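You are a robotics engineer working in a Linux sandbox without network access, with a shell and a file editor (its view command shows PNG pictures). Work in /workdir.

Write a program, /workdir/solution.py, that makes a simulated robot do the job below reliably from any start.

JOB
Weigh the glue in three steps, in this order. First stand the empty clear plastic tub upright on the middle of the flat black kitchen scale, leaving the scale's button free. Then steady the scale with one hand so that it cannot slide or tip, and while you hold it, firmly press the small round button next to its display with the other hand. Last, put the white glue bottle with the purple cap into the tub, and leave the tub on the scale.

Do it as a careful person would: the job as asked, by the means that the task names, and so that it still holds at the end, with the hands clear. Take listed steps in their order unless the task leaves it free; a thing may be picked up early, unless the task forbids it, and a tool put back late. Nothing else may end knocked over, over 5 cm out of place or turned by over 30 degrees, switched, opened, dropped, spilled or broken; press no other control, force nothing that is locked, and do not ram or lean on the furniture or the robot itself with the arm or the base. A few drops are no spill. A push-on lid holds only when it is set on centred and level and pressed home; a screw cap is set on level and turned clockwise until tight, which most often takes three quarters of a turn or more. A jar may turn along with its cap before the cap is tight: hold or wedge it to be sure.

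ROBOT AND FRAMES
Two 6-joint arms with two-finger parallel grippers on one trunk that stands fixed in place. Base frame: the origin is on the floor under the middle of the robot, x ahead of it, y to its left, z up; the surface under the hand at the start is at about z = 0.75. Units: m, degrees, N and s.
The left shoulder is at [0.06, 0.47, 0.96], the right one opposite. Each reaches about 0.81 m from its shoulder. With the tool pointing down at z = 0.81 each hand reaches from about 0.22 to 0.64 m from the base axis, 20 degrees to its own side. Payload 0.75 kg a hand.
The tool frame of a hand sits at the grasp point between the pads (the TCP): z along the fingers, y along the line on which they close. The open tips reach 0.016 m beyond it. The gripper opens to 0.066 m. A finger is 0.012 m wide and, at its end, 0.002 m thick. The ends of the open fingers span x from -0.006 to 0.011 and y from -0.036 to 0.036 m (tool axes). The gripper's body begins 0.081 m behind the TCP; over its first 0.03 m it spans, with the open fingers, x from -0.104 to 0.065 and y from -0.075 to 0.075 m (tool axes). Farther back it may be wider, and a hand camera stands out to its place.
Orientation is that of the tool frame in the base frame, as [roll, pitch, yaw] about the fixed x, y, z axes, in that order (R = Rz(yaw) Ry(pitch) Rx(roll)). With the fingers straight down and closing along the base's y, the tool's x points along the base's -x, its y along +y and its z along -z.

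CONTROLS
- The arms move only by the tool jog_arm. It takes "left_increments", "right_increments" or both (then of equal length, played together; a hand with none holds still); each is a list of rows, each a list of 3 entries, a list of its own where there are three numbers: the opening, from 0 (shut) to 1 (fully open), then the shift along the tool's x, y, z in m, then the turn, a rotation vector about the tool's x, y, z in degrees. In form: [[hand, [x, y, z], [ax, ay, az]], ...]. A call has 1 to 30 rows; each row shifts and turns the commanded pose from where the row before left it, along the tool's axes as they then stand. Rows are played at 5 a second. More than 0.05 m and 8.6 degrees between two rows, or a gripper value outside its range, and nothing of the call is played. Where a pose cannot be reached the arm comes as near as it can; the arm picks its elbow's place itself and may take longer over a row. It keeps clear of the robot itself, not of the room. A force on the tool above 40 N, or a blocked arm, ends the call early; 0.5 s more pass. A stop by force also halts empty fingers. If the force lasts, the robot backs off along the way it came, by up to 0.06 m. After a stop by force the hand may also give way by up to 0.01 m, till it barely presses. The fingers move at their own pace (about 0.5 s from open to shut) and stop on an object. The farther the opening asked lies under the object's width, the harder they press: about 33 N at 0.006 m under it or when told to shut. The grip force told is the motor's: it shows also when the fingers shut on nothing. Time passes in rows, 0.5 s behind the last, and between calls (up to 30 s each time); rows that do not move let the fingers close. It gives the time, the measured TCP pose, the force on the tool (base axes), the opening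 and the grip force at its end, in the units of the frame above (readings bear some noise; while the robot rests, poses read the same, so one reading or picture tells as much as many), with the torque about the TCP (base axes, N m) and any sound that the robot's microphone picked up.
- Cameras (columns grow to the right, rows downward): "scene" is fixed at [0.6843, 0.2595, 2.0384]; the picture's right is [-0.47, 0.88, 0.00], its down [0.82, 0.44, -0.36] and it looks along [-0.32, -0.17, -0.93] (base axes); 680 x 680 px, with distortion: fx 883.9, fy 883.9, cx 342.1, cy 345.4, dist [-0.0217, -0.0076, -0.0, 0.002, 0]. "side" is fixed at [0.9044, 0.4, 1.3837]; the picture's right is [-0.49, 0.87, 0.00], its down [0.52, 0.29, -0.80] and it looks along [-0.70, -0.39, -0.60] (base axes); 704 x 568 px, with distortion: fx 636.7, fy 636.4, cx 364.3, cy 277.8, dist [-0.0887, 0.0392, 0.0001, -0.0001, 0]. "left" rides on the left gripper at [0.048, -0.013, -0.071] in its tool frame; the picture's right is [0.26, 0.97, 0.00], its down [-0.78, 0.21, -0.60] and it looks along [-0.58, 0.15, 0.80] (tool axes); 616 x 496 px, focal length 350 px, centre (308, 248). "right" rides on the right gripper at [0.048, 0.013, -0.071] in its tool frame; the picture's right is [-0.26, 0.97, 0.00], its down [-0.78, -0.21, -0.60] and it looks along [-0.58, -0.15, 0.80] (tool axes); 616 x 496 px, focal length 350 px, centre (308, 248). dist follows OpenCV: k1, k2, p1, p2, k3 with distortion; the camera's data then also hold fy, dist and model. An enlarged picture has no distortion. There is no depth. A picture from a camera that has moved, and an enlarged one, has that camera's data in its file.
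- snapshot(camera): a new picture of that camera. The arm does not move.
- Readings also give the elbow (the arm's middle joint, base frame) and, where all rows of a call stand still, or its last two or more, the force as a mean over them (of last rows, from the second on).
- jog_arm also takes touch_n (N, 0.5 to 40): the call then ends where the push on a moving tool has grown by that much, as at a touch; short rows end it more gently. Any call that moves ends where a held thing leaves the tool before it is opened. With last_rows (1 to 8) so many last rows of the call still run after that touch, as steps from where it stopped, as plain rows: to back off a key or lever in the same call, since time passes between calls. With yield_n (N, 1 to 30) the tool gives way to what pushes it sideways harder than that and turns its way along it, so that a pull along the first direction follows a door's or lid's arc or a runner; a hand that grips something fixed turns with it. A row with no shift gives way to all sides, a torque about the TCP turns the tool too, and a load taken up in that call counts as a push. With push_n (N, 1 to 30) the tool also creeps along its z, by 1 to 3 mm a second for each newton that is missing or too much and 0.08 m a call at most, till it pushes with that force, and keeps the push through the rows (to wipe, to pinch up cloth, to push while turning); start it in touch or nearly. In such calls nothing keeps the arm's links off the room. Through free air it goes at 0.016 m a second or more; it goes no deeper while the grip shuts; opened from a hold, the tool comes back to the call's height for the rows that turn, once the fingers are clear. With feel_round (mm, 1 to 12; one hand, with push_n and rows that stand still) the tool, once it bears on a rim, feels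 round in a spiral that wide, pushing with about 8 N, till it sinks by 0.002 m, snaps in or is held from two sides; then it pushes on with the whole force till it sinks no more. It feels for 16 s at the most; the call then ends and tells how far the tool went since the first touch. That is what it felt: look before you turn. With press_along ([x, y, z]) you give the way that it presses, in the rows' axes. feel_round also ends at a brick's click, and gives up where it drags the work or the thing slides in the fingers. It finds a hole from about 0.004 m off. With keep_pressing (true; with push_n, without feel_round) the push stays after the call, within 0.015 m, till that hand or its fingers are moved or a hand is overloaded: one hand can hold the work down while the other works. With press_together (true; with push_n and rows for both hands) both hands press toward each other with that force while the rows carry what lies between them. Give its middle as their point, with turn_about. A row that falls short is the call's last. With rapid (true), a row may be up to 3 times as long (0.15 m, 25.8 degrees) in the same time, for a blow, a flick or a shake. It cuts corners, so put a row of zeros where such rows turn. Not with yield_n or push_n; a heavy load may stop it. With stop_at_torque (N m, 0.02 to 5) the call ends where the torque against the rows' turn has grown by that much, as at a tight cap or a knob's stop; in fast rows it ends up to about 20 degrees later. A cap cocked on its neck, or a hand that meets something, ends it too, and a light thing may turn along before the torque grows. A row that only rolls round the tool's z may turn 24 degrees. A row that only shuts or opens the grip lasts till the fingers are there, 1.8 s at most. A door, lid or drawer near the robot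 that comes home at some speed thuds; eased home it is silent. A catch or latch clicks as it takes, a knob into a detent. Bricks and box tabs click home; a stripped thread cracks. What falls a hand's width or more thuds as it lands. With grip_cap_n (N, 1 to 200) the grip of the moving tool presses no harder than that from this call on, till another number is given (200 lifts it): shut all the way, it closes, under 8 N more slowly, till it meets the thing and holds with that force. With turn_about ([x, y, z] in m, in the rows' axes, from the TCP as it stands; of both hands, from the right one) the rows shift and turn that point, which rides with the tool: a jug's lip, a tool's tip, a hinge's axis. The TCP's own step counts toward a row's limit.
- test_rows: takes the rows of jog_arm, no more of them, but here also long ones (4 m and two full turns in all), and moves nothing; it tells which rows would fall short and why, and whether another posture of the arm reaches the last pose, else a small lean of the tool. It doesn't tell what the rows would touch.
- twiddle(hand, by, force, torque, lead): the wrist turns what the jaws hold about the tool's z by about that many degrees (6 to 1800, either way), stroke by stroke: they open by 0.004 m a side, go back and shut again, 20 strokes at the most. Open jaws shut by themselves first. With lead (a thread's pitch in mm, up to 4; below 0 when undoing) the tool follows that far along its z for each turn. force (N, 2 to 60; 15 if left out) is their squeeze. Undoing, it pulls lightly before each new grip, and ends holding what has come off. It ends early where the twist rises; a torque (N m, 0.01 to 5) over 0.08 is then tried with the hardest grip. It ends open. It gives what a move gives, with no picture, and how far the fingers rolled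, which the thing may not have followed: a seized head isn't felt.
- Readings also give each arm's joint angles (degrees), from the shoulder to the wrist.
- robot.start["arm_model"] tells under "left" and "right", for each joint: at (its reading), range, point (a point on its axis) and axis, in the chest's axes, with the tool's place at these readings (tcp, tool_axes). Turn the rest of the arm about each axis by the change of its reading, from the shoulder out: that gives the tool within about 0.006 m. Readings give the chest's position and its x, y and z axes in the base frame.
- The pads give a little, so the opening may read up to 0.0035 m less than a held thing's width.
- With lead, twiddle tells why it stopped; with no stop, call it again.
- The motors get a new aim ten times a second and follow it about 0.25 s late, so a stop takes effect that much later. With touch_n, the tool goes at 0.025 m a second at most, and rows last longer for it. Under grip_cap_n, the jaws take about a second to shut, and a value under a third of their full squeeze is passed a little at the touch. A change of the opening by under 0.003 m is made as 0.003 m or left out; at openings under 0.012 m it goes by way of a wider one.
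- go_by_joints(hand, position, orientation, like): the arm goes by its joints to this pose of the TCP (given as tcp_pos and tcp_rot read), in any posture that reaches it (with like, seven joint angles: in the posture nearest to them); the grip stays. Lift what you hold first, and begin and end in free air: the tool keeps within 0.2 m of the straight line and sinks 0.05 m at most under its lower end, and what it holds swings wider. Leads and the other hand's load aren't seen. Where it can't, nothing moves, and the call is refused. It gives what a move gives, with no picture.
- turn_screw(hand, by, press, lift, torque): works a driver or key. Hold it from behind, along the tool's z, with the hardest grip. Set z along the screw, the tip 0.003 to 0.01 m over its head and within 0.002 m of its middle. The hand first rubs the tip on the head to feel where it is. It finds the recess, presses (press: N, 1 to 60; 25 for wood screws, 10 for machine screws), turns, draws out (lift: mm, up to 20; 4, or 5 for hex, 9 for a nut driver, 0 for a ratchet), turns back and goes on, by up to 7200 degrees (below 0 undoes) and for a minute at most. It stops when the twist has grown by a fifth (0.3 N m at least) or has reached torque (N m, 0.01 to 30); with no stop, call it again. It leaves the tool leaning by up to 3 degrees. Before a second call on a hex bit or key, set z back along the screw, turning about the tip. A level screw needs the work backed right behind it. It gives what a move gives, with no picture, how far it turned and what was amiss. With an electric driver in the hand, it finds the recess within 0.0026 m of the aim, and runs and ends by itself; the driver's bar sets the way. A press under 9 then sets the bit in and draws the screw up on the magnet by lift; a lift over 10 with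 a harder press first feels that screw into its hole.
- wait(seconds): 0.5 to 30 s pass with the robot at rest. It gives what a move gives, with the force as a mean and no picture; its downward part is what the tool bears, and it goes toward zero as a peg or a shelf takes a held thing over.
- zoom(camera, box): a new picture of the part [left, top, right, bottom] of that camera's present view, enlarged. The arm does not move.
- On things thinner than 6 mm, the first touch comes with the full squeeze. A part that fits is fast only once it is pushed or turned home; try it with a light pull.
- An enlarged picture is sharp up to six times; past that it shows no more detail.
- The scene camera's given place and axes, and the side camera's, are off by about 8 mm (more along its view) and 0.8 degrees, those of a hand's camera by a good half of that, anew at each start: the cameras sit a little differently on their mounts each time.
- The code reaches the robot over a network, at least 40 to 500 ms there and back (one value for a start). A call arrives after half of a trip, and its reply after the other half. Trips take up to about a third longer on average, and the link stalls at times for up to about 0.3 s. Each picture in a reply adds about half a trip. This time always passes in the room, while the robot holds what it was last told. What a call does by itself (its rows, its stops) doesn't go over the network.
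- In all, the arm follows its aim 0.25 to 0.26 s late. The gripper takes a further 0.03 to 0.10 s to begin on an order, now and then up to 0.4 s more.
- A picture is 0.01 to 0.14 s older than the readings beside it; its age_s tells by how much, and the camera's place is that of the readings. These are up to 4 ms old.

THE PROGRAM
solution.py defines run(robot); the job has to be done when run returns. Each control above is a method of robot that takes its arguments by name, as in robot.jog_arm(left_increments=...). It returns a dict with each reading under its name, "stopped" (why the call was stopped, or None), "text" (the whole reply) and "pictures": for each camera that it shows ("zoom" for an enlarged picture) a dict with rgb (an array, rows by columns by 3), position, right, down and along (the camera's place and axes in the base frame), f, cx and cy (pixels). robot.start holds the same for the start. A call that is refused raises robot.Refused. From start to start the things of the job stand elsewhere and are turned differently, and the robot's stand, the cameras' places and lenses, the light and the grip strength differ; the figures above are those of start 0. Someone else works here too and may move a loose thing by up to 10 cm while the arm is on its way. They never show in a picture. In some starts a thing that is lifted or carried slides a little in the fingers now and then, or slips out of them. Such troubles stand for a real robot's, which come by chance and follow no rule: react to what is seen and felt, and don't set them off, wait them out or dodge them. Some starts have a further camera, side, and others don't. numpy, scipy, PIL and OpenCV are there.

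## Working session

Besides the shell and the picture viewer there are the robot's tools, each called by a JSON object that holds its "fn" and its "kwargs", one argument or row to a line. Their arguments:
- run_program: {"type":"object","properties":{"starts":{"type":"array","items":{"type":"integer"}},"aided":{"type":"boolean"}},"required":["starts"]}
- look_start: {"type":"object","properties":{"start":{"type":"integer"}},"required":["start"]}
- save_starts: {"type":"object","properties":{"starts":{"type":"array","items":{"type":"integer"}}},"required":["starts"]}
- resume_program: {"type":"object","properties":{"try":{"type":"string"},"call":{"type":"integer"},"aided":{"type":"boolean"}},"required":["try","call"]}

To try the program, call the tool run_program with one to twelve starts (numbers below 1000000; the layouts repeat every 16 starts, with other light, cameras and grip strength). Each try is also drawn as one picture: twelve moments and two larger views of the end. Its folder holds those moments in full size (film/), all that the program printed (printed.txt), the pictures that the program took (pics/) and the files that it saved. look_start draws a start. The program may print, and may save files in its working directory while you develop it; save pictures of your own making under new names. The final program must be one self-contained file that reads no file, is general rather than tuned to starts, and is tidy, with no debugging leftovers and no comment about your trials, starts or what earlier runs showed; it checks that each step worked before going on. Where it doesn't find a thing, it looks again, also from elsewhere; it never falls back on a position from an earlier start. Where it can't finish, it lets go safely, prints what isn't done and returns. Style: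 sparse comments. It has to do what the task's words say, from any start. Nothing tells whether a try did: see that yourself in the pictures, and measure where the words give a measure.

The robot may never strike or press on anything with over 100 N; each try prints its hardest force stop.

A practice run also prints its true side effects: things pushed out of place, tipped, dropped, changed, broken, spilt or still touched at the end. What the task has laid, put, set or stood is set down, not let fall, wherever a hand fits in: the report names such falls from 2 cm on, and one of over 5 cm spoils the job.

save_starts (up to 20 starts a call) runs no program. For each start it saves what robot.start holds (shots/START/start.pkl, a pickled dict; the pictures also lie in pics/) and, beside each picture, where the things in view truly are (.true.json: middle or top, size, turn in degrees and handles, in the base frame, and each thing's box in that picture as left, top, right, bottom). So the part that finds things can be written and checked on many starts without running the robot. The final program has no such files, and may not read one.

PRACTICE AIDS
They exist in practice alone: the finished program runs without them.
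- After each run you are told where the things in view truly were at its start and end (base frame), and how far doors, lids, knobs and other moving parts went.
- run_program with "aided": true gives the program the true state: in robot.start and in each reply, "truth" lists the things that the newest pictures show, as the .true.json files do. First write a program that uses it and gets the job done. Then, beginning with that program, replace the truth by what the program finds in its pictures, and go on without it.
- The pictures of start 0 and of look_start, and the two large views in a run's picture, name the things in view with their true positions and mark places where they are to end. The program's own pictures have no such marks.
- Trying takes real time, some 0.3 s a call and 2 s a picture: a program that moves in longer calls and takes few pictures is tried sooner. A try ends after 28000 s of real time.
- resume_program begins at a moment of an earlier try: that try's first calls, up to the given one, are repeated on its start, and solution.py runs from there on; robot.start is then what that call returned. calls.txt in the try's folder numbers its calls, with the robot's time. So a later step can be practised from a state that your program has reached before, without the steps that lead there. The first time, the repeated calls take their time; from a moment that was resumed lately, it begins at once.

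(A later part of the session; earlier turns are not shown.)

View /workdir/m0.png

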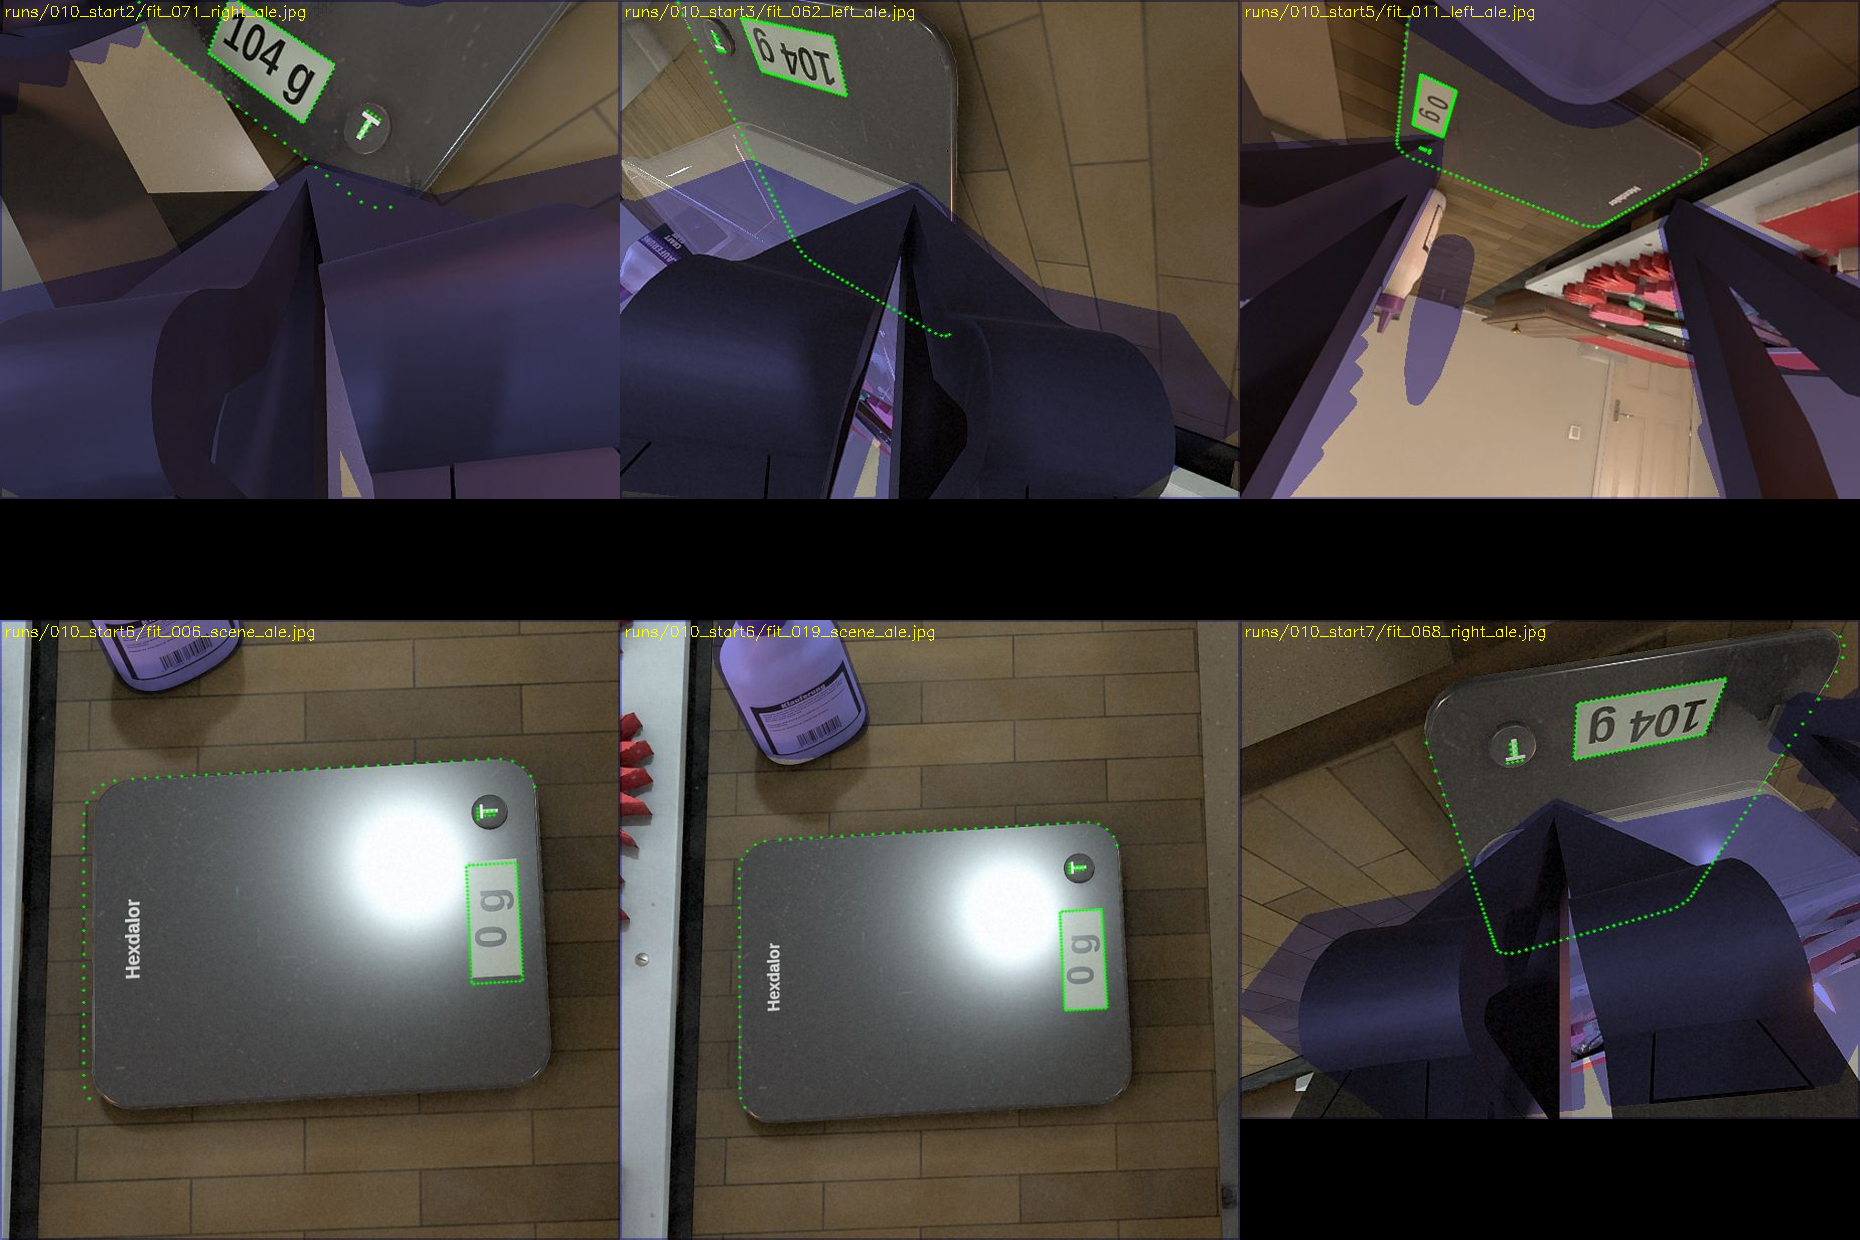

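```bash
cd /workdir; wc -l src/*; cat build.sh; cat devlog.py
```

```text
   77 src/a_base.py
  193 src/b_view.py
  119 src/c_things.py
   54 src/d_camera.py
  127 src/e_arm.py
  135 src/f_rig.py
  109 src/g_plan.py
  326 src/h_job.py
 1140 total
#!/bin/bash
# build.sh exp.py  -> solution.py = src + devlog + exp
cd /workdir; cat src/[a-z]_*.py devlog.py "$@" > solution.py; python -m py_compile solution.py && echo built


# ---- development only
import pickle as _pickle, os as _os
_LOG = open('trace.txt', 'w'); _REC = open('replies.pkl', 'wb'); _VIEWS = open('views.pkl', 'wb')
_NAMES = {'scale': 'kitchen scale', 'tub': 'scrap tub', 'glue bottle': 'glue bottle'}
def note(*a):
    print(*[np.round(x, 4 if abs(x).max() < 3 else 1).tolist() if isinstance(x, np.ndarray) else round(float(x), 4) if isinstance(x, (float, np.floating)) else x for x in a], file=_LOG, flush=True)
def _strip(r):
    r = dict(r); r['pictures'] = {k: {a: b for a, b in p.items() if a != 'rgb'} for k, p in r.get('pictures', {}).items()}
    return r
class Spy:
    def __init__(s, robot):
        s._r = robot; s.start = robot.start; s.Refused = robot.Refused; s.n = 0; s.truth = robot.start.get('truth'); s.pics = 0; s.last = robot.start
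        _pickle.dump(('start', {}, _strip(robot.start)), _REC)
    def __getattr__(s, name):
        f = getattr(s._r, name)
        def call(**kw):
            s.n += 1
            r = f(**kw)
            s.last = r
            _pickle.dump((name, kw, _strip(r)), _REC); _REC.flush()
            if r.get('truth'): s.truth = r['truth']
            opts = ' '.join(f"{k[0]}{len(v)}" if k.endswith('increments') else f"{k}={v}" for k, v in kw.items() if k not in ('press_along', 'keep_pressing'))
            if name in ('snapshot', 'zoom'):
                s.pics += 1
                note(f'  #{s.n} pic{s.pics}', opts)
            else:
                hs = [h for h in SIDE if h + '_increments' in kw or kw.get('hand') == h] or list(SIDE)
                note(f'  #{s.n}', '' if name == 'jog_arm' else name, opts, 't', r.get('clock'), *[f"{r.get(h+'_tcp_pos')} F{r.get(h+'_contact_force')} o{r.get(h+'_opening')}" for h in hs], 'STOP ' + str(r['stopped'])[8:120] if r.get('stopped') else '')
                extra = [l for l in r['text'].split('\n') if not l.startswith(('clock', 'left_', 'right_', 'chest', 'left joints', 'right joints', 'stopped in', 'stops so')) and l.strip()]
                if extra: note('      |', ' / '.join(extra)[:300])
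            return r
        return call
def true_thing(spy, name):
    for t in spy.truth or []:
        if t['name'] == name: return t
def true_pose(spy, name):
    t = true_thing(spy, name)
    return t and standing(*t['centre'][:2], t['foot_top_z'][0], t['yaw'])
def report(job, camera, thing, s, view, guess, freedom):
    t = true_thing(job.rig.robot, _NAMES[thing.name]); m = s.pose.at(thing.middle)
    err = f"err {np.round((m - t['centre']) * 1000).astype(int).tolist()} yaw {wrap(s.pose.yaw - t['yaw'], 180):.0f} truetilt {t['tilt']}" if t else ''
    note(f"    see {camera} {thing.name} {np.round(m, 3).tolist()} yaw {s.pose.yaw:.0f} lean {s.pose.lean:.1f} found {s.found:.2f} seen {s.seen:.2f} {err}")
    _pickle.dump(dict(n=job.rig.robot.n, pic=job.rig.robot.pics, camera=camera, thing=thing.name, guess=(guess.p, guess.R), got=(s.pose.p, s.pose.R, s.found, s.seen), freedom=freedom, truth=job.rig.robot.truth,
        view=dict(pose=(view.pose.p, view.pose.R), f=view.f, centre=view.centre, dist=view.dist, pivot=view.pivot, play=view.play, clear=cv2.imencode('.png', view.clear.astype(np.uint8))[1])), _VIEWS); _VIEWS.flush()
    if s.seen:
        im = np.clip(255 * (view.rgb / 255.) ** 0.7, 0, 255).astype(np.uint8)[..., ::-1].copy()
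        im[view.clear == 0] = im[view.clear == 0] * np.array([1, .6, .6])
        for q in trace(view, s.pose, thing.edges(view, s.pose))[0]:
            if abs(q).max() < 5000: cv2.circle(im, tuple(int(round(a * 16)) for a in q), 16, (0, 255, 0), -1, cv2.LINE_AA, 4)
        cv2.imwrite(f'fit_{job.rig.robot.n:03d}_{camera}_{thing.name[-3:]}.jpg', im, [cv2.IMWRITE_JPEG_QUALITY, 80])
```

```bash
cd /workdir; cat src/a_base.py src/b_view.py
```

```text
"""Weigh the glue: tub onto the scale, hold the scale and press its button, glue bottle into the tub."""
import functools
import itertools

import cv2
import numpy as np
from scipy import fft
from scipy.spatial.transform import Rotation

UP = np.array([0.0, 0.0, 1.0])
TABLE = 0.75
SIDE = {"left": 1, "right": -1}


class Trouble(Exception):
    """Something went wrong that looking again and starting the step afresh may mend."""


def unit(v):
    v = np.asarray(v, float)
    return v / np.maximum(np.linalg.norm(v, axis=-1, keepdims=True), 1e-12)


def wrap(angle, period=360.0):
    return (angle + period / 2) % period - period / 2


def heading(degrees):
    return np.array([np.cos(np.radians(degrees)), np.sin(np.radians(degrees)), 0.0])


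def azimuth(v):
    return np.degrees(np.arctan2(v[1], v[0]))


def turn(rotvec):
    return Rotation.from_rotvec(rotvec, degrees=True).as_matrix()


def rotvec(matrix):
    return Rotation.from_matrix(matrix).as_rotvec(degrees=True)


class Pose:
    def __init__(self, p=(0.0, 0.0, 0.0), R=None):
        self.p = np.array(p, float)
        self.R = np.eye(3) if R is None else np.array(R, float)

    def __matmul__(self, other):
        return Pose(self.at(other.p), self.R @ other.R)

    def at(self, points):
        return np.asarray(points, float) @ self.R.T + self.p

    def inv(self):
        return Pose(-self.R.T @ self.p, self.R.T)

    def moved(self, shift):
        return Pose(self.p + shift, self.R)

    def turned(self, rv, about):
        Q = turn(rv)
        return Pose(about + Q @ (self.p - about), Q @ self.R)

    @property
    def yaw(self):
        return azimuth(self.R[:, 0])

    @property
    def lean(self):
        return np.degrees(np.arccos(np.clip(self.R[2, 2], -1, 1)))


def standing(x, y, z, yaw):
    return Pose([x, y, z], turn(UP * yaw))


# ---------------------------------------------------------------- pictures

def sample(image, uv):
    flat = np.asarray(uv, np.float32).reshape(-1, 2)
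    padded = np.pad(flat, ((0, -len(flat) % 512), (0, 0))).reshape(-1, 512, 2)
    values = cv2.remap(image, padded, None, cv2.INTER_LINEAR, borderMode=cv2.BORDER_REPLICATE)
    return values.reshape(-1, *image.shape[2:])[:len(flat)].reshape(*uv.shape[:-1], *image.shape[2:])


class View:
    def __init__(self, picture):
        self.rgb = picture["rgb"]
        axes = np.array([picture["right"], picture["down"], picture["along"]], float).T
        self.pose = Pose(picture["position"], Rotation.from_matrix(axes).as_matrix())
        self.f = np.array([picture["f"], picture.get("fy") or picture["f"]])
        self.centre = np.array([picture["cx"], picture["cy"]]) - 0.5
        self.dist = picture.get("dist")
        self.pivot, self.play = self.pose.p, 0.01
        self.smooth = cv2.GaussianBlur(self.rgb.astype(np.float32), (0, 0), 0.8)
        self.clear = np.pad(np.ones(np.array(self.rgb.shape[:2]) - 4, np.float32), 2)

    def project(self, points):
        c = (np.asarray(points, float) - self.pose.p) @ self.pose.R
        x, y = (np.clip(c[..., k] / np.maximum(c[..., 2], 1e-3), -40, 40) for k in (0, 1))
        if self.dist is not None:
            k1, k2, p1, p2, k3 = self.dist
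            r2 = np.minimum(x * x + y * y, 1.0)
            gain = 1 + r2 * (k1 + r2 * (k2 + r2 * k3))
            x, y = (x * gain + 2 * p1 * x * y + p2 * (r2 + 2 * x * x),
                    y * gain + p1 * (r2 + 2 * y * y) + 2 * p2 * x * y)
        return np.stack([x, y], -1) * self.f + self.centre

    def on_plane(self, uv, z):
        n = (np.asarray(uv, float) - self.centre) / self.f
        if self.dist is not None:
            n = cv2.undistortPoints(n.reshape(1, 1, 2), np.eye(3), np.array(self.dist, float)).ravel()
        ray = self.pose.R @ np.r_[n, 1.0]
        return self.pose.p + ray * (z - self.pose.p[2]) / min(ray[2], -1e-3)

    def sees(self, uv):
        return sample(self.clear, uv) > 0.99

    def hide(self, points, margin):
        if ((points - self.pose.p) @ self.pose.R[:, 2]).max() < 0.01:
            return
        mask = np.zeros(self.clear.shape, np.uint8)
        hull = cv2.convexHull(np.round(self.project(points)).astype(np.int32))
        cv2.fillConvexPoly(mask, hull, 1)
        cv2.polylines(mask, [hull], True, 1, 2 * margin + 1)
        self.clear[mask > 0] = 0


# An edge is a row: point (3), tangent (3), colour weights (3). The weights give the contrast of
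# the tangent's left side against its right, seen in the picture; all zero means any contrast.
LIGHT, BLUE, GREY, PURPLE, ANY = (0.33, 0.33, 0.33), (-0.3, 0, 1.0), (-1.3, 0, 1.3), (0, -1.0, 1.0), (0, 0, 0)


def line(a, b, count, colour):
    a, b = np.array(a, float), np.array(b, float)
    t = (np.arange(count)[:, None] + 0.5) / count
    return np.hstack([a + t * (b - a), np.tile(np.r_[unit(b - a), colour], (count, 1))])


def loop(corners, spacing, colour, eye=None):
    """Edges round a closed polygon, evenly spaced (as seen from the eye, if given)."""
    sides = np.roll(corners, -1, axis=0) - corners
    lengths = np.linalg.norm(sides if eye is None else np.cross(sides, unit(corners - eye)), axis=1)
    way = np.r_[0, np.cumsum(lengths)]
    stops = np.arange(spacing / 2, way[-1], spacing)
    k = np.searchsorted(way, stops) - 1
    points = corners[k] + sides[k] * ((stops - way[k]) / lengths[k])[:, None]
    return np.hstack([points, unit(sides[k]), np.tile(colour, (len(k), 1))])


def rounded(length, width, radius, z, centre=(0, 0), steps=8):
    points = []
    for quarter, (sx, sy) in enumerate([(1, 1), (-1, 1), (-1, -1), (1, -1)]):
        middle = np.array([centre[0] + sx * (length / 2 - radius), centre[1] + sy * (width / 2 - radius), z])
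        points += [middle + radius * heading(a) for a in 90 * (quarter + np.linspace(0, 1, steps))]
    return np.array(points)


def oval(length, width, z, power=2.0):
    c = np.array([heading(a)[:2] for a in range(0, 360, 10)])
    return np.c_[np.sign(c) * abs(c) ** (2 / power) * [length / 2, width / 2], np.full(len(c), z)]


def silhouette(view, pose, solid, spacing, colour, behind=()):
    """Edges along a convex solid's outline, less those that lie over the solids in `behind`."""
    def hull(points):
        uv = view.project(pose.at(points)).astype(np.float32)
        order = cv2.convexHull(uv, clockwise=True, returnPoints=False).ravel()
        return order, uv[order]

    edges = loop(solid[hull(solid)[0]], spacing, colour, pose.inv().at(view.pose.p))
    for other in behind:
        shape = hull(other)[1]
        outward = unit(np.roll(shape, -1, axis=0) - shape)[:, ::-1] * [-1, 1]
        offsets = view.project(pose.at(edges[:, :3]))[:, None] - shape
        edges = edges[(offsets * outward).sum(2).max(1) > 0]
    return edges


def trace(view, pose, edges):
    uv = view.project(pose.at(edges[:, :3]))
    tangent = unit(view.project(pose.at(edges[:, :3] + 1e-4 * edges[:, 3:6])) - uv)
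    return uv, tangent[:, ::-1] * [1, -1]


def probe(view, uv, normal, colour, reach):
    """Offset along the normal, and strength, of the likeliest image edge near each point."""
    steps = np.arange(-np.ceil(reach) - 2, np.ceil(reach) + 2.1, 0.5)
    spots = uv[:, None] + steps[None, :, None] * normal[:, None]
    along = normal[:, None, ::-1] * [1, -1]
    profile = sum(sample(view.smooth, spots + k * along) for k in (-2, 0, 2)) / 3
    change = (profile[:, 6:] - profile[:, :-6]) / (profile.mean(1, keepdims=True) + 6)
    contrast = np.where(colour.any(1)[:, None], np.einsum("nsc,nc->ns", change, colour),
                        np.linalg.norm(change, axis=2) * 0.6)
    contrast = np.maximum(contrast, 0) * view.sees(spots)[:, 3:-3]
    left, middle, right = contrast[:, :-2], contrast[:, 1:-1], contrast[:, 2:]
    steps = steps[4:-4]
    merit = (middle >= left) * (middle > right) * middle / (middle + 0.25) * np.exp(-0.5 * (steps / reach) ** 2)
    pick = np.arange(len(uv)), merit.argmax(1)
    bend = np.minimum(left + right - 2 * middle, -1e-6)[pick]
    offset = steps[pick[1]] + np.clip(0.25 * (left - right)[pick] / bend, -0.5, 0.5)
    return offset, middle[pick] * (merit[pick] > 0)


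def align(view, model, place, spread, reaches):
    """Fit the pose place(x) to the picture's edges; x has a normal prior with this spread.

    Returns x, the share of the visible edges that were found, and the share that was visible."""
    spread = np.array(spread, float)
    x = np.zeros(len(spread))
    for reach in (*reaches, 0):
        pose = place(x * spread)
        edges = model(view, pose)
        uv, normal = trace(view, pose, edges)
        seen = view.sees(uv)
        if seen.sum() < 12:
            return x * spread, 0.0, 0.0
        edges, uv, normal = edges[seen], uv[seen], normal[seen]
        offset, strength = probe(view, uv, normal, edges[:, 6:], reach or 2 * reaches[-1])
        trust = np.clip((strength - 0.04) / 0.1, 0, 1)
        if not reach:
            return x * spread, float(np.mean(trust * np.exp(-(offset / reaches[-1]) ** 2))), float(seen.mean())
        moved = [view.project(place((x + step) * spread).at(edges[:, :3])) for step in 1e-3 * np.eye(len(x))]
        slope = np.einsum("knc,nc->nk", np.array(moved) - uv, normal) / 1e-3
        step = np.zeros(len(x))
        for width in (1.0, 0.6, 0.35, 0.35):
            weight = trust / (1 + ((offset - slope @ step) / (width * reach)) ** 2) ** 2 / (0.6 * reach) ** 2
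            weighted = slope.T * weight
            step = np.linalg.solve(weighted @ slope + np.eye(len(x)), weighted @ offset - x)
        x = x + step


def overhead_matches(view, z, edges, period, middle, span, count):
    """Best places (x, y, yaw) for flat edges in the picture, rectified onto the plane at height z."""
    cell = 0.002
    xs, ys = (middle[k] + np.arange(-span[k] - 0.15, span[k] + 0.15, cell) for k in (0, 1))
    uv = view.project(np.dstack([*np.meshgrid(xs, ys), np.full((len(ys), len(xs)), z)]))
    flat = np.log(cv2.GaussianBlur(sample(view.smooth, uv), (0, 0), 0.8) + 6)
    seen = cv2.erode(view.sees(uv).astype(np.uint8), np.ones((5, 5)))
    size = [fft.next_fast_len(n) for n in seen.shape]
    layers = []
    for colour in np.unique(edges[:, 6:], axis=0):
        gy, gx = np.gradient(flat @ colour.astype(np.float32))
        slope = np.dstack([gx, gy]) * (seen / np.sqrt(gx * gx + gy * gy + 0.05 ** 2))[..., None]
        slope = cv2.GaussianBlur(slope.astype(np.float32), (0, 0), 1.0)
        layers.append((fft.fft2(slope[..., 0] + 1j * slope[..., 1], size), edges[(edges[:, 6:] == colour).all(1)]))
    best, best_yaw = np.full(seen.shape, -np.inf), np.zeros(seen.shape)
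    for yaw in np.arange(0, period, 4.0):
        spin, total = np.exp(1j * np.radians(yaw)), 0
        for spectrum, part in layers:
            at = (part[:, 0] + 1j * part[:, 1]) * spin / cell
            stencil = np.zeros(size, np.complex64)
            np.add.at(stencil, (np.round(at.imag).astype(int), np.round(at.real).astype(int)),
                      1j * spin * (part[:, 3] + 1j * part[:, 4]))
            total = total + spectrum * np.conj(fft.fft2(stencil))
        score = fft.ifft2(total).real[:len(ys), :len(xs)]
        best_yaw[score > best] = yaw
        best = np.maximum(best, score)
    best[abs(ys - middle[1]) > span[1]] = -np.inf
    best[:, abs(xs - middle[0]) > span[0]] = -np.inf
    found = []
    for _ in range(count):
        row, column = np.unravel_index(best.argmax(), best.shape)
        if best[row, column] > 0:
            found.append(standing(xs[column], ys[row], 0, best_yaw[row, column]))
        best[max(row - 6, 0):row + 7, max(column - 6, 0):column + 7] = -np.inf
    return found
```

```bash
cd /workdir; cat src/c_things.py src/d_camera.py
```

```text
# ---------------------------------------------------------------- the things (origin: middle of the foot)

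SCALE_TOP = 0.018
PAN = np.array([0.0, 0.018, SCALE_TOP])
BUTTON = np.array([0.055, -0.086, SCALE_TOP + 0.003])
HOLD = np.array([-0.064, -0.085, SCALE_TOP])
DISPLAY = rounded(0.060, 0.0243, 0.0001, SCALE_TOP, (0, -0.0868), 2)
SCALE_RIM = rounded(0.169, 0.22, 0.018, SCALE_TOP)
SCALE_MARKS = np.vstack([
    loop(DISPLAY, 0.002, LIGHT),
    line(BUTTON + [0.0038, 0.0045, 0], BUTTON + [-0.0038, 0.0045, 0], 4, LIGHT),
    line(BUTTON + [-0.001, 0.002, 0], BUTTON + [-0.001, -0.0045, 0], 3, LIGHT),
    line(BUTTON + [0.001, -0.0045, 0], BUTTON + [0.001, 0.002, 0], 3, LIGHT)])
SCALE_EDGES = loop(SCALE_RIM, 0.006, GREY)

TUB_HEIGHT = 0.07
TUB_RIM = rounded(0.19, 0.13, 0.0262, 0.069)
TUB_LIP = np.vstack([TUB_RIM, TUB_RIM - [0, 0, 0.0013]])
TUB_WALL = np.vstack([rounded(0.1824, 0.1224, 0.0224, 0.0677), rounded(0.172, 0.112, 0.0222, 0.004),
                      rounded(0.160, 0.100, 0.016, 0.0)])

BOTTLE_BODY = np.vstack([oval(0.060, 0.036, 0.0, 2.6), oval(0.066, 0.042, 0.0055, 2.6), oval(0.066, 0.042, 0.0945, 2.6),
                         oval(0.060, 0.040, 0.102, 2.6), oval(0.020, 0.020, 0.133)])
COLLAR = np.vstack([oval(0.0292, 0.0292, 0.133), oval(0.0292, 0.0292, 0.148)])
NOZZLE = np.vstack([oval(0.017, 0.017, 0.148), oval(0.0065, 0.0065, 0.175)])
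CAP = np.array([0.0, 0.0, 0.146])


def scale_edges(view, pose):
    eye = pose.inv().at(view.pose.p)
    far = np.einsum("nc,nc->n", np.cross(SCALE_EDGES[:, 3:6], UP), eye - SCALE_EDGES[:, :3]) < 0
    return np.vstack([SCALE_MARKS, SCALE_EDGES[far]])


def tub_edges(view, pose):
    return np.vstack([silhouette(view, pose, TUB_LIP, 0.005, BLUE, [TUB_WALL]),
                      silhouette(view, pose, TUB_WALL, 0.005, BLUE, [TUB_LIP])])


def bottle_edges(view, pose):
    return np.vstack([silhouette(view, pose, BOTTLE_BODY, 0.003, ANY, [COLLAR, NOZZLE]),
                      silhouette(view, pose, COLLAR, 0.002, PURPLE, [NOZZLE]),
                      silhouette(view, pose, NOZZLE, 0.002, PURPLE, [COLLAR])])


def cap_spots(view):
    r, g, b = np.moveaxis(np.log(view.smooth + 6), 2, 0)
    mask = ((b - g > 0.28) & (b - r > -0.12) & (r - g > 0.1) & (view.clear > 0)).astype(np.uint8)
    _, _, stats, centres = cv2.connectedComponentsWithStats(cv2.morphologyEx(mask, cv2.MORPH_OPEN, np.ones((3, 3))))
    return sorted(zip(stats[1:, cv2.CC_STAT_AREA], centres[1:]), key=lambda spot: -spot[0])


def scale_guesses(view, near, span):
    edges = np.vstack([SCALE_MARKS, SCALE_EDGES])
    return [g.moved(UP * near[2]) for g in overhead_matches(view, near[2] + SCALE_TOP, edges, 360, near, span, 3)]


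def tub_guesses(view, near, span):
    edges = loop(TUB_RIM, 0.004, BLUE)
    return [g.moved(UP * near[2]) for g in overhead_matches(view, near[2] + TUB_HEIGHT, edges, 180, near, span, 4)]


def bottle_guesses(view, near, span):
    guesses = []
    for area, uv in cap_spots(view):
        cap = view.on_plane(uv, near[2] + CAP[2])
        size = np.sqrt(area) * np.linalg.norm(cap - view.pose.p) / view.f[0]
        if 0.015 < size < 0.05 and (abs(cap - near)[:2] < span).all():
            guesses += [standing(cap[0], cap[1], near[2], yaw) for yaw in range(0, 180, 30)]
    return guesses[:18]


class Thing:
    def __init__(self, name, edges, guesses, solids, radius):
        self.name, self.edges, self.guesses, self.solids, self.radius = name, edges, guesses, solids, radius
        self.points = np.vstack(solids)
        self.middle = UP * self.points[:, 2].max() / 2

    def blocks(self, pose):
        return [Block(solid.min(0), solid.max(0), pose, self.radius) for solid in self.solids]

    def fit(self, view, guess, slack=0.012, tip=0.01, rise=0.008, spin=12.0):
        """Refine a guess that may be off by `slack` sideways, `rise` in height, `tip` in lean and `spin` in yaw."""
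        middle = guess.at(self.middle)

        def place(x):
            return guess.turned(x[3:6], middle).moved(x[:3]).turned([x[6], x[7], 0], view.pivot)

        pixels = view.f[0] / np.linalg.norm(middle - view.pose.p)
        reaches = np.clip(pixels * np.geomspace(slack, 0.0006, 8), 1.5, 40)
        x, found, seen = align(view, self.edges, place, [slack, slack, rise, tip, tip, spin, view.play, view.play], reaches)
        return Sighting(place(x), found, seen)

    def match(self, view, guess, **freedom):
        """Like fit, but it starts again round about when the outline has caught on other edges."""
        best = self.fit(view, guess, **freedom)
        for angle in range(0, 360, 45):
            if best.found < 0.88:
                best = best_of([best, self.fit(view, guess.moved(0.012 * heading(angle)), 0.006, **freedom)])
        return best

    def search(self, view, near, span, **freedom):
        return best_of(self.fit(view, guess, **freedom) for guess in self.guesses(view, near, np.ones(2) * span))


class Sighting:
    def __init__(self, pose, found, seen):
        self.pose, self.found, self.seen = pose, found, seen
        self.merit = found * min(seen / 0.4, 1.0) ** 0.4


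def best_of(sightings):
    return max(sightings, key=lambda sighting: sighting.merit, default=Sighting(Pose(), 0.0, 0.0))


SCALE = Thing("scale", scale_edges, scale_guesses, [np.vstack([SCALE_RIM, SCALE_RIM * [1, 1, 0]])], 0.018)
TUB = Thing("tub", tub_edges, tub_guesses, [np.vstack([TUB_LIP, TUB_WALL])], 0.026)
BOTTLE = Thing("glue bottle", bottle_edges, bottle_guesses, [BOTTLE_BODY, np.vstack([COLLAR, NOZZLE])], 0.014)
THINGS = [SCALE, TUB, BOTTLE]
# ---------------------------------------------------------------- hand cameras

FULL = 0.066
TIP = np.array([0.0034, 0.0, 0.016])


def nominal_mount(hand):
    s = SIDE[hand]
    axes = np.array([[0.256 * s, 0.9667, 0], [-0.7757, 0.2057 * s, -0.5967], [-0.5768, 0.1528 * s, 0.8025]])
    return Pose([0.048, -0.0127 * s, -0.0703], Rotation.from_matrix(axes.T).as_matrix())


def finger_edges(opening):
    near, far = np.array([0.0085, 0.0004, 0.0162]), np.array([-0.0016, -0.0003, 0.0162])
    edges = np.vstack([line(near, near + 0.035 * np.array([0.202, 0.434, -1]), 24, ANY),
                       line(far, far + 0.05 * np.array([-0.351, 0.096, -1]), 24, ANY),
                       line([near[0], far[1], far[2]], far, 8, ANY)])
    edges[:, 1] += opening / 2
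    return np.vstack([edges, edges * [1, -1, 1, 1, -1, 1, 1, 1, 1]])


def hide_fingers(view, tool, opening):
    blade = [[0.0085, 0, 0.0165], [-0.0016, 0, 0.0165], [0.020, 0.005, -0.04], [0.020, 0.026, -0.04],
             [-0.0215, 0.005, -0.04], [-0.0215, 0.026, -0.04]]
    root = [[x, y, z] for x in (-0.02, 0.022) for y in (0.003, 0.04) for z in (-0.034, -0.05)]
    for part in (blade, root):
        for s in (1, -1):
            view.hide(tool.at((np.array(part) + [0, opening / 2, 0]) * [1, s, 1]), 4)


def calibrate_mount(hand, shots):
    """The camera's true place on the gripper, from the open fingers' outline in (picture, opening) pairs."""
    nominal = nominal_mount(hand)
    across = np.arange(-0.01, 0.0101, 0.0005)
    shifts = np.stack(np.meshgrid(across, across, np.arange(-0.022, 0.0221, 0.002)), -1).reshape(-1, 3) @ nominal.R.T
    views, score = [], 0
    for picture, opening in shots:
        view, edges = View(picture), finger_edges(opening)[::2]
        view.pose = nominal
        gy, gx = np.gradient(np.log(view.smooth + 6), axis=(0, 1))
        xx, yy, xy = (cv2.GaussianBlur(g.sum(2), (0, 0), 1.2) for g in (gx * gx, gy * gy, gx * gy))
        grain = np.dstack([xx - yy, 2 * xy]) / (xx + yy + 0.03 ** 2)[..., None]
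        nx, ny = trace(view, Pose(), edges)[1].T
        uv = view.project(edges[None, :, :3] - shifts[:, None])
        score = score + (sample(grain, uv) * np.c_[nx * nx - ny * ny, 2 * nx * ny]).sum(2).mean(1)
        views.append((view, finger_edges(opening)))
    start = Pose(-shifts[score.argmax()])

    def place(x):
        return start.turned(x[3:], nominal.p).moved(x[:3])

    fits = [align(view, lambda *_: edges, place, [0.003] * 3 + [0.4] * 3, (5, 3, 2, 1.5, 1.5)) for view, edges in views]
    weights = np.array([found for _, found, _ in fits]) ** 4 + 1e-9
    return place(np.average([x for x, _, _ in fits], 0, weights)).inv() @ nominal, max(found for _, found, _ in fits)
```

```bash
cd /workdir; cat src/e_arm.py src/f_rig.py
```

```text
# ---------------------------------------------------------------- arm geometry

SHOULDER = {hand: np.array([0.06, 0.47 * s, 0.96]) for hand, s in SIDE.items()}
UPPER_ARM, FOREARM, WRIST = 0.306, 0.300, 0.200
DEAD_BAND = np.array([0.2, 1.1, 0.35])
DOWN = np.diag([-1.0, 1.0, -1.0])


def hand_axes(facing, forward=0.0, leftward=0.0):
    """Tool axes with the camera facing this azimuth and the fingers leaning forward and to its left."""
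    return turn(UP * facing) @ turn([leftward, -forward, 0]) @ DOWN


def hand_angles(R):
    top = -R[:, 2]
    swing = unit(np.cross(UP, top)) * np.degrees(np.arccos(np.clip(top[2], -1, 1)))
    facing = azimuth((turn(swing).T @ R @ DOWN)[:, 0])
    lean = turn(-UP * facing) @ swing
    return np.array([facing, -lean[1], lean[0]])


def posture(hand, tool):
    """Elbow, wrist and strain of the arm at this tool pose; a strain over 1 is out of reach."""
    wrist = tool.at([0, 0, -WRIST])
    span = wrist - SHOULDER[hand]
    length, out = np.linalg.norm(span), unit(span)
    across = unit(np.cross(UP, out))
    along = min((UPPER_ARM ** 2 - FOREARM ** 2 + length ** 2) / (2 * length), UPPER_ARM)
    elbow = SHOULDER[hand] + along * out + np.sqrt(UPPER_ARM ** 2 - along ** 2) * np.cross(out, across)
    fore, fingers = unit(wrist - elbow), tool.R[:, 2]
    hinge = unit(np.cross(fore, fingers))
    bend = np.degrees(np.arccos(np.clip(fore @ fingers, -1, 1)))
    roll = np.degrees(np.arccos(np.clip(hinge @ across, -1, 1)))
    spin = np.degrees(np.arccos(np.clip(hinge @ tool.R[:, 1], -1, 1)))
    strain = max((length - 0.49) / 0.102, (0.26 - length) / 0.08, (bend - 95) / 24, (40 - bend) / 24,
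                 (roll - 60) / 70, (spin - 90) / 72, 0)
    return elbow, wrist, strain


def main_joints(hand, tool):
    """The arm's azimuth, the upper arm's elevation and the elbow's angle."""
    elbow, wrist, _ = posture(hand, tool)
    swing = azimuth(wrist - SHOULDER[hand])
    upper, fore = (azimuth([v @ heading(swing), v[2]]) for v in (elbow - SHOULDER[hand], wrist - elbow))
    return np.array([swing, upper, fore - upper])


def led(hand, tool, lead):
    """The tool pose with the three main joints turned on by these angles."""
    elbow, wrist, _ = posture(hand, tool)
    hinge = unit(np.cross(wrist - SHOULDER[hand], UP))
    return tool.turned(hinge * lead[2], elbow).turned(hinge * lead[1], SHOULDER[hand]).turned(UP * lead[0], SHOULDER[hand])


def glide(hand, a, b, step, swing, pivot=(0, 0, 0)):
    """Poses from a to b; the tool point `pivot` goes straight and the wrist never spins through its limit."""
    def angles(tool):
        values, arm = hand_angles(tool.R), azimuth(tool.at([0, 0, -WRIST]) - SHOULDER[hand])
        return np.r_[arm + wrap(values[0] - arm), values[1:]]

    first, last, start, end = angles(a), angles(b), a.at(pivot), b.at(pivot)
    angle = np.linalg.norm(last - first)
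    way = np.linalg.norm(end - start) + np.radians(angle) * np.linalg.norm(pivot)
    count = int(np.ceil(max(way / step, angle / swing, 1)))
    poses = []
    for t in np.arange(1, count + 1) / count:
        R = hand_axes(*(first + t * (last - first)))
        poses.append(Pose(start + t * (end - start) - R @ pivot, R))
    return poses


class Block:
    """A box whose upright edges may be rounded."""

    def __init__(self, low, high, pose=Pose(), radius=0.0):
        self.pose, self.half, self.radius = pose @ Pose(np.add(low, high) / 2), abs(np.subtract(high, low)) / 2, radius

    def gaps(self, points):
        def combined(a, b):
            return np.hypot(np.maximum(a, 0), np.maximum(b, 0)) + np.minimum(np.maximum(a, b), 0)

        beyond = abs((points - self.pose.p) @ self.pose.R) - self.half
        return combined(combined(beyond[..., 0] + self.radius, beyond[..., 1] + self.radius) - self.radius, beyond[..., 2])

    def skin(self, spacing):
        ticks = [np.linspace(-h, h, int(np.ceil(2 * h / spacing)) + 1) for h in self.half]
        grid = np.stack(np.meshgrid(*ticks), -1).reshape(-1, 3)
        return self.pose.at(grid[(abs(grid) > self.half - 1e-9).any(1)])

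    def placed(self, pose):
        return Block(-self.half, self.half, pose @ self.pose, self.radius)


def gap(points, blocks):
    return min((block.gaps(points).min() for block in blocks), default=1.0)


GRIPPER = [Block([-0.030, -0.075, -0.112], [0.034, 0.075, -0.081]),
           Block([-0.110, -0.026, -0.145], [-0.050, 0.026, -0.088]),
           Block([-0.060, -0.015, -0.135], [-0.020, 0.015, -0.100]),
           Block([0.034, -0.022, -0.095], [0.066, 0.022, -0.066]),
           Block([-0.032, -0.034, -0.225], [0.032, 0.034, -0.112])]
GRIPPER_SKIN = np.vstack([block.skin(0.016) for block in GRIPPER])
PLATFORM = Block([-0.3, -0.62, 0.76], [0.19, 0.62, 0.835])


def finger_blocks(opening):
    slices = [(0.016, -0.002, -0.008, 0.012, 0.008), (-0.002, -0.02, -0.014, 0.016, 0.016),
              (-0.02, -0.04, -0.021, 0.021, 0.025), (-0.04, -0.081, -0.027, 0.027, 0.036)]
    return [Block([back, s * opening / 2, low], [front, s * (opening / 2 + thick), high])
            for high, low, back, front, thick in slices for s in (1, -1)]


@functools.cache
def hand_skin(opening):
    return np.vstack([GRIPPER_SKIN] + [block.skin(0.016) for block in finger_blocks(opening)[2:]])


def hand_blocks(hand, tool, opening):
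    elbow, wrist, _ = posture(hand, tool)
    blocks = [block.placed(tool) for block in GRIPPER + finger_blocks(opening)]
    for a, b in ((SHOULDER[hand] - 0.13 * UP, SHOULDER[hand]), (SHOULDER[hand], elbow), (elbow, wrist)):
        axes = Rotation.align_vectors([b - a], [UP])[0].as_matrix()
        blocks.append(Block([-0.04, -0.04, -0.03], [0.04, 0.04, np.linalg.norm(b - a) + 0.03], Pose(a, axes)))
    return blocks




# ---------------------------------------------------------------- the robot

class Arm:
    """One arm. Its poses are the readings, corrected by what its camera has shown about them."""

    def __init__(self, rig, hand):
        self.rig, self.hand, self.grip, self.lead = rig, hand, 1.0, np.zeros(3)
        self.mount, self.bias, self.offset = nominal_mount(hand), np.eye(3), np.zeros(3)
        self.rest = Pose([0.30, 0.60 * SIDE[hand], 1.08], hand_axes(20 * SIDE[hand]))

    def read(self, name):
        return self.rig.readings[f"{self.hand}_{name}"]

    def corrected(self, pose):
        return Pose(pose.p + self.offset, self.bias @ pose.R)

    @property
    def pose(self):
        axes = Rotation.from_euler("xyz", self.read("tcp_rot"), degrees=True).as_matrix()
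        return self.corrected(Pose(self.read("tcp_pos"), axes))

    @property
    def opening(self):
        return max(self.read("opening"), 0.0)

    def blocks(self):
        return hand_blocks(self.hand, self.pose, self.opening)

    @property
    def holds(self):
        return self.grip == 0 and self.opening > 0.001

    def play(self, poses, **options):
        """Run through these poses; returns why the arm was stopped, or None.

        Friction holds each joint back, so the commands lead in the way that it is to turn."""
        joints = [main_joints(self.hand, pose) for pose in (self.pose, *poses)]
        lead, rows = self.lead, []
        last = led(self.hand, self.pose, lead)
        for pose, change in zip(poses, wrap(np.diff(joints, axis=0))):
            lead = np.clip(lead + 8 * change, -DEAD_BAND, DEAD_BAND)
            aim = led(self.hand, pose, lead)
            shift, spin = aim.p - last.p, rotvec(last.R.T @ aim.R)
            count = int(max(np.linalg.norm(shift) / 0.049, np.linalg.norm(spin) / 8.5)) + 1
            for k in range(count):
                axes = self.bias.T @ last.R @ turn(spin * k / count)
                rows.append([self.grip, (axes.T @ shift / count).tolist(), (spin / count).tolist()])
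            last = aim
        for first in range(0, len(rows), 30):
            self.rig.readings = self.rig.robot.jog_arm(**{f"{self.hand}_increments": rows[first:first + 30]}, **options)
            if self.rig.readings["stopped"]:
                return self.rig.readings["stopped"]
        self.lead = np.clip(lead + wrap(joints[-1] - main_joints(self.hand, self.pose)), -DEAD_BAND, DEAD_BAND)
        note('        miss', self.pose.p - poses[-1].p, 'lead', self.lead)  # DEV
        return None

    def route(self, goals, step, pivot=(0, 0, 0)):
        return [pose for a, b in zip([self.pose, *goals], goals)
                for pose in glide(self.hand, a, b, step, min(300 * step, 7.5), pivot)]

    def go(self, *goals, step=0.04, within=0.03, pivot=(0, 0, 0)):
        """Move through the goals, then make up for the joints' lag till the last is nearly met."""
        for _ in range(4):
            stopped = self.play(self.route(goals, step, pivot))
            miss = np.linalg.norm(goals[-1].p - self.pose.p)
            if stopped or miss > 0.045:
                raise Trouble(f"the {self.hand} arm did not get through: {stopped or 'out of reach'}")
            if miss < within:
                break
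            goals, step = goals[-1:], min(step, 0.015)

    def feel_to(self, goal, force, step=0.008):
        """Move on to the goal unless something is touched; returns the way that is left."""
        way = unit(goal.p - self.pose.p)
        self.play([self.pose.moved(0.004 * way)])
        for _ in range(3):
            before = self.pose.p
            touched = self.play(self.route([goal], step), touch_n=force)
            left = (goal.p - self.pose.p) @ way
            if left < 0.003 or (touched and (self.pose.p - before) @ way < 0.002):
                break
        return left

    def bear_down(self, force):
        self.play([self.pose] * 10, push_n=force, keep_pressing=True, press_along=(-self.pose.R.T @ self.bias @ UP).tolist())

    def set_grip(self, grip):
        if grip != self.grip:
            self.grip = grip
            self.play([self.pose] * 2)


class Rig:
    def __init__(self, robot):
        self.robot, self.readings = robot, robot.start
        self.arms = {hand: Arm(self, hand) for hand in SIDE}
        self.fixed = {name: Pose() for name in ("scene", "side") if name in robot.start["pictures"]}
        self.frames = {name: View(picture) for name, picture in robot.start["pictures"].items()}

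    def other(self, arm):
        return next(a for a in self.arms.values() if a is not arm)

    def box_round(self, camera, points):
        """The part of a camera's picture that holds these points, or None if that is most of it."""
        frame = self.frames[camera]
        if camera in self.arms:
            frame.pose = self.arms[camera].pose @ self.arms[camera].mount
        else:
            points = self.fixed[camera].inv().at(points)
        size, uv = np.array(frame.clear.shape[::-1]), frame.project(points)
        low, high = np.clip(uv.min(0), 0, size), np.clip(uv.max(0), 0, size)
        half = np.maximum((high - low) / 2, size.min() / 10)
        middle = np.clip((low + high) / 2, half, size - half)
        if (2 * half / size).max() < 0.8:
            return [int(v) for v in (*(middle - half), *(middle + half))]

    def view(self, camera, points=None):
        """A new picture in the common frame, enlarged round the points, with the arms masked out."""
        box = None if points is None else self.box_round(camera, points)
        if box:
            picture = self.robot.zoom(camera=camera, box=box)["pictures"]["zoom"]
        else:
            picture = self.robot.snapshot(camera=camera)["pictures"][camera]
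        view, arm = View(picture), self.arms.get(camera)
        if arm:
            tool = arm.corrected(view.pose @ nominal_mount(camera).inv())
            view.pose, view.pivot, view.play = tool @ arm.mount, tool.p, 1.0
            hide_fingers(view, tool, arm.opening)
        else:
            view.pose = self.fixed[camera] @ view.pose
        for block in (b for a in self.arms.values() if a is not arm for b in a.blocks()):
            view.hide(block.skin(1.0), 3)
        return view
```

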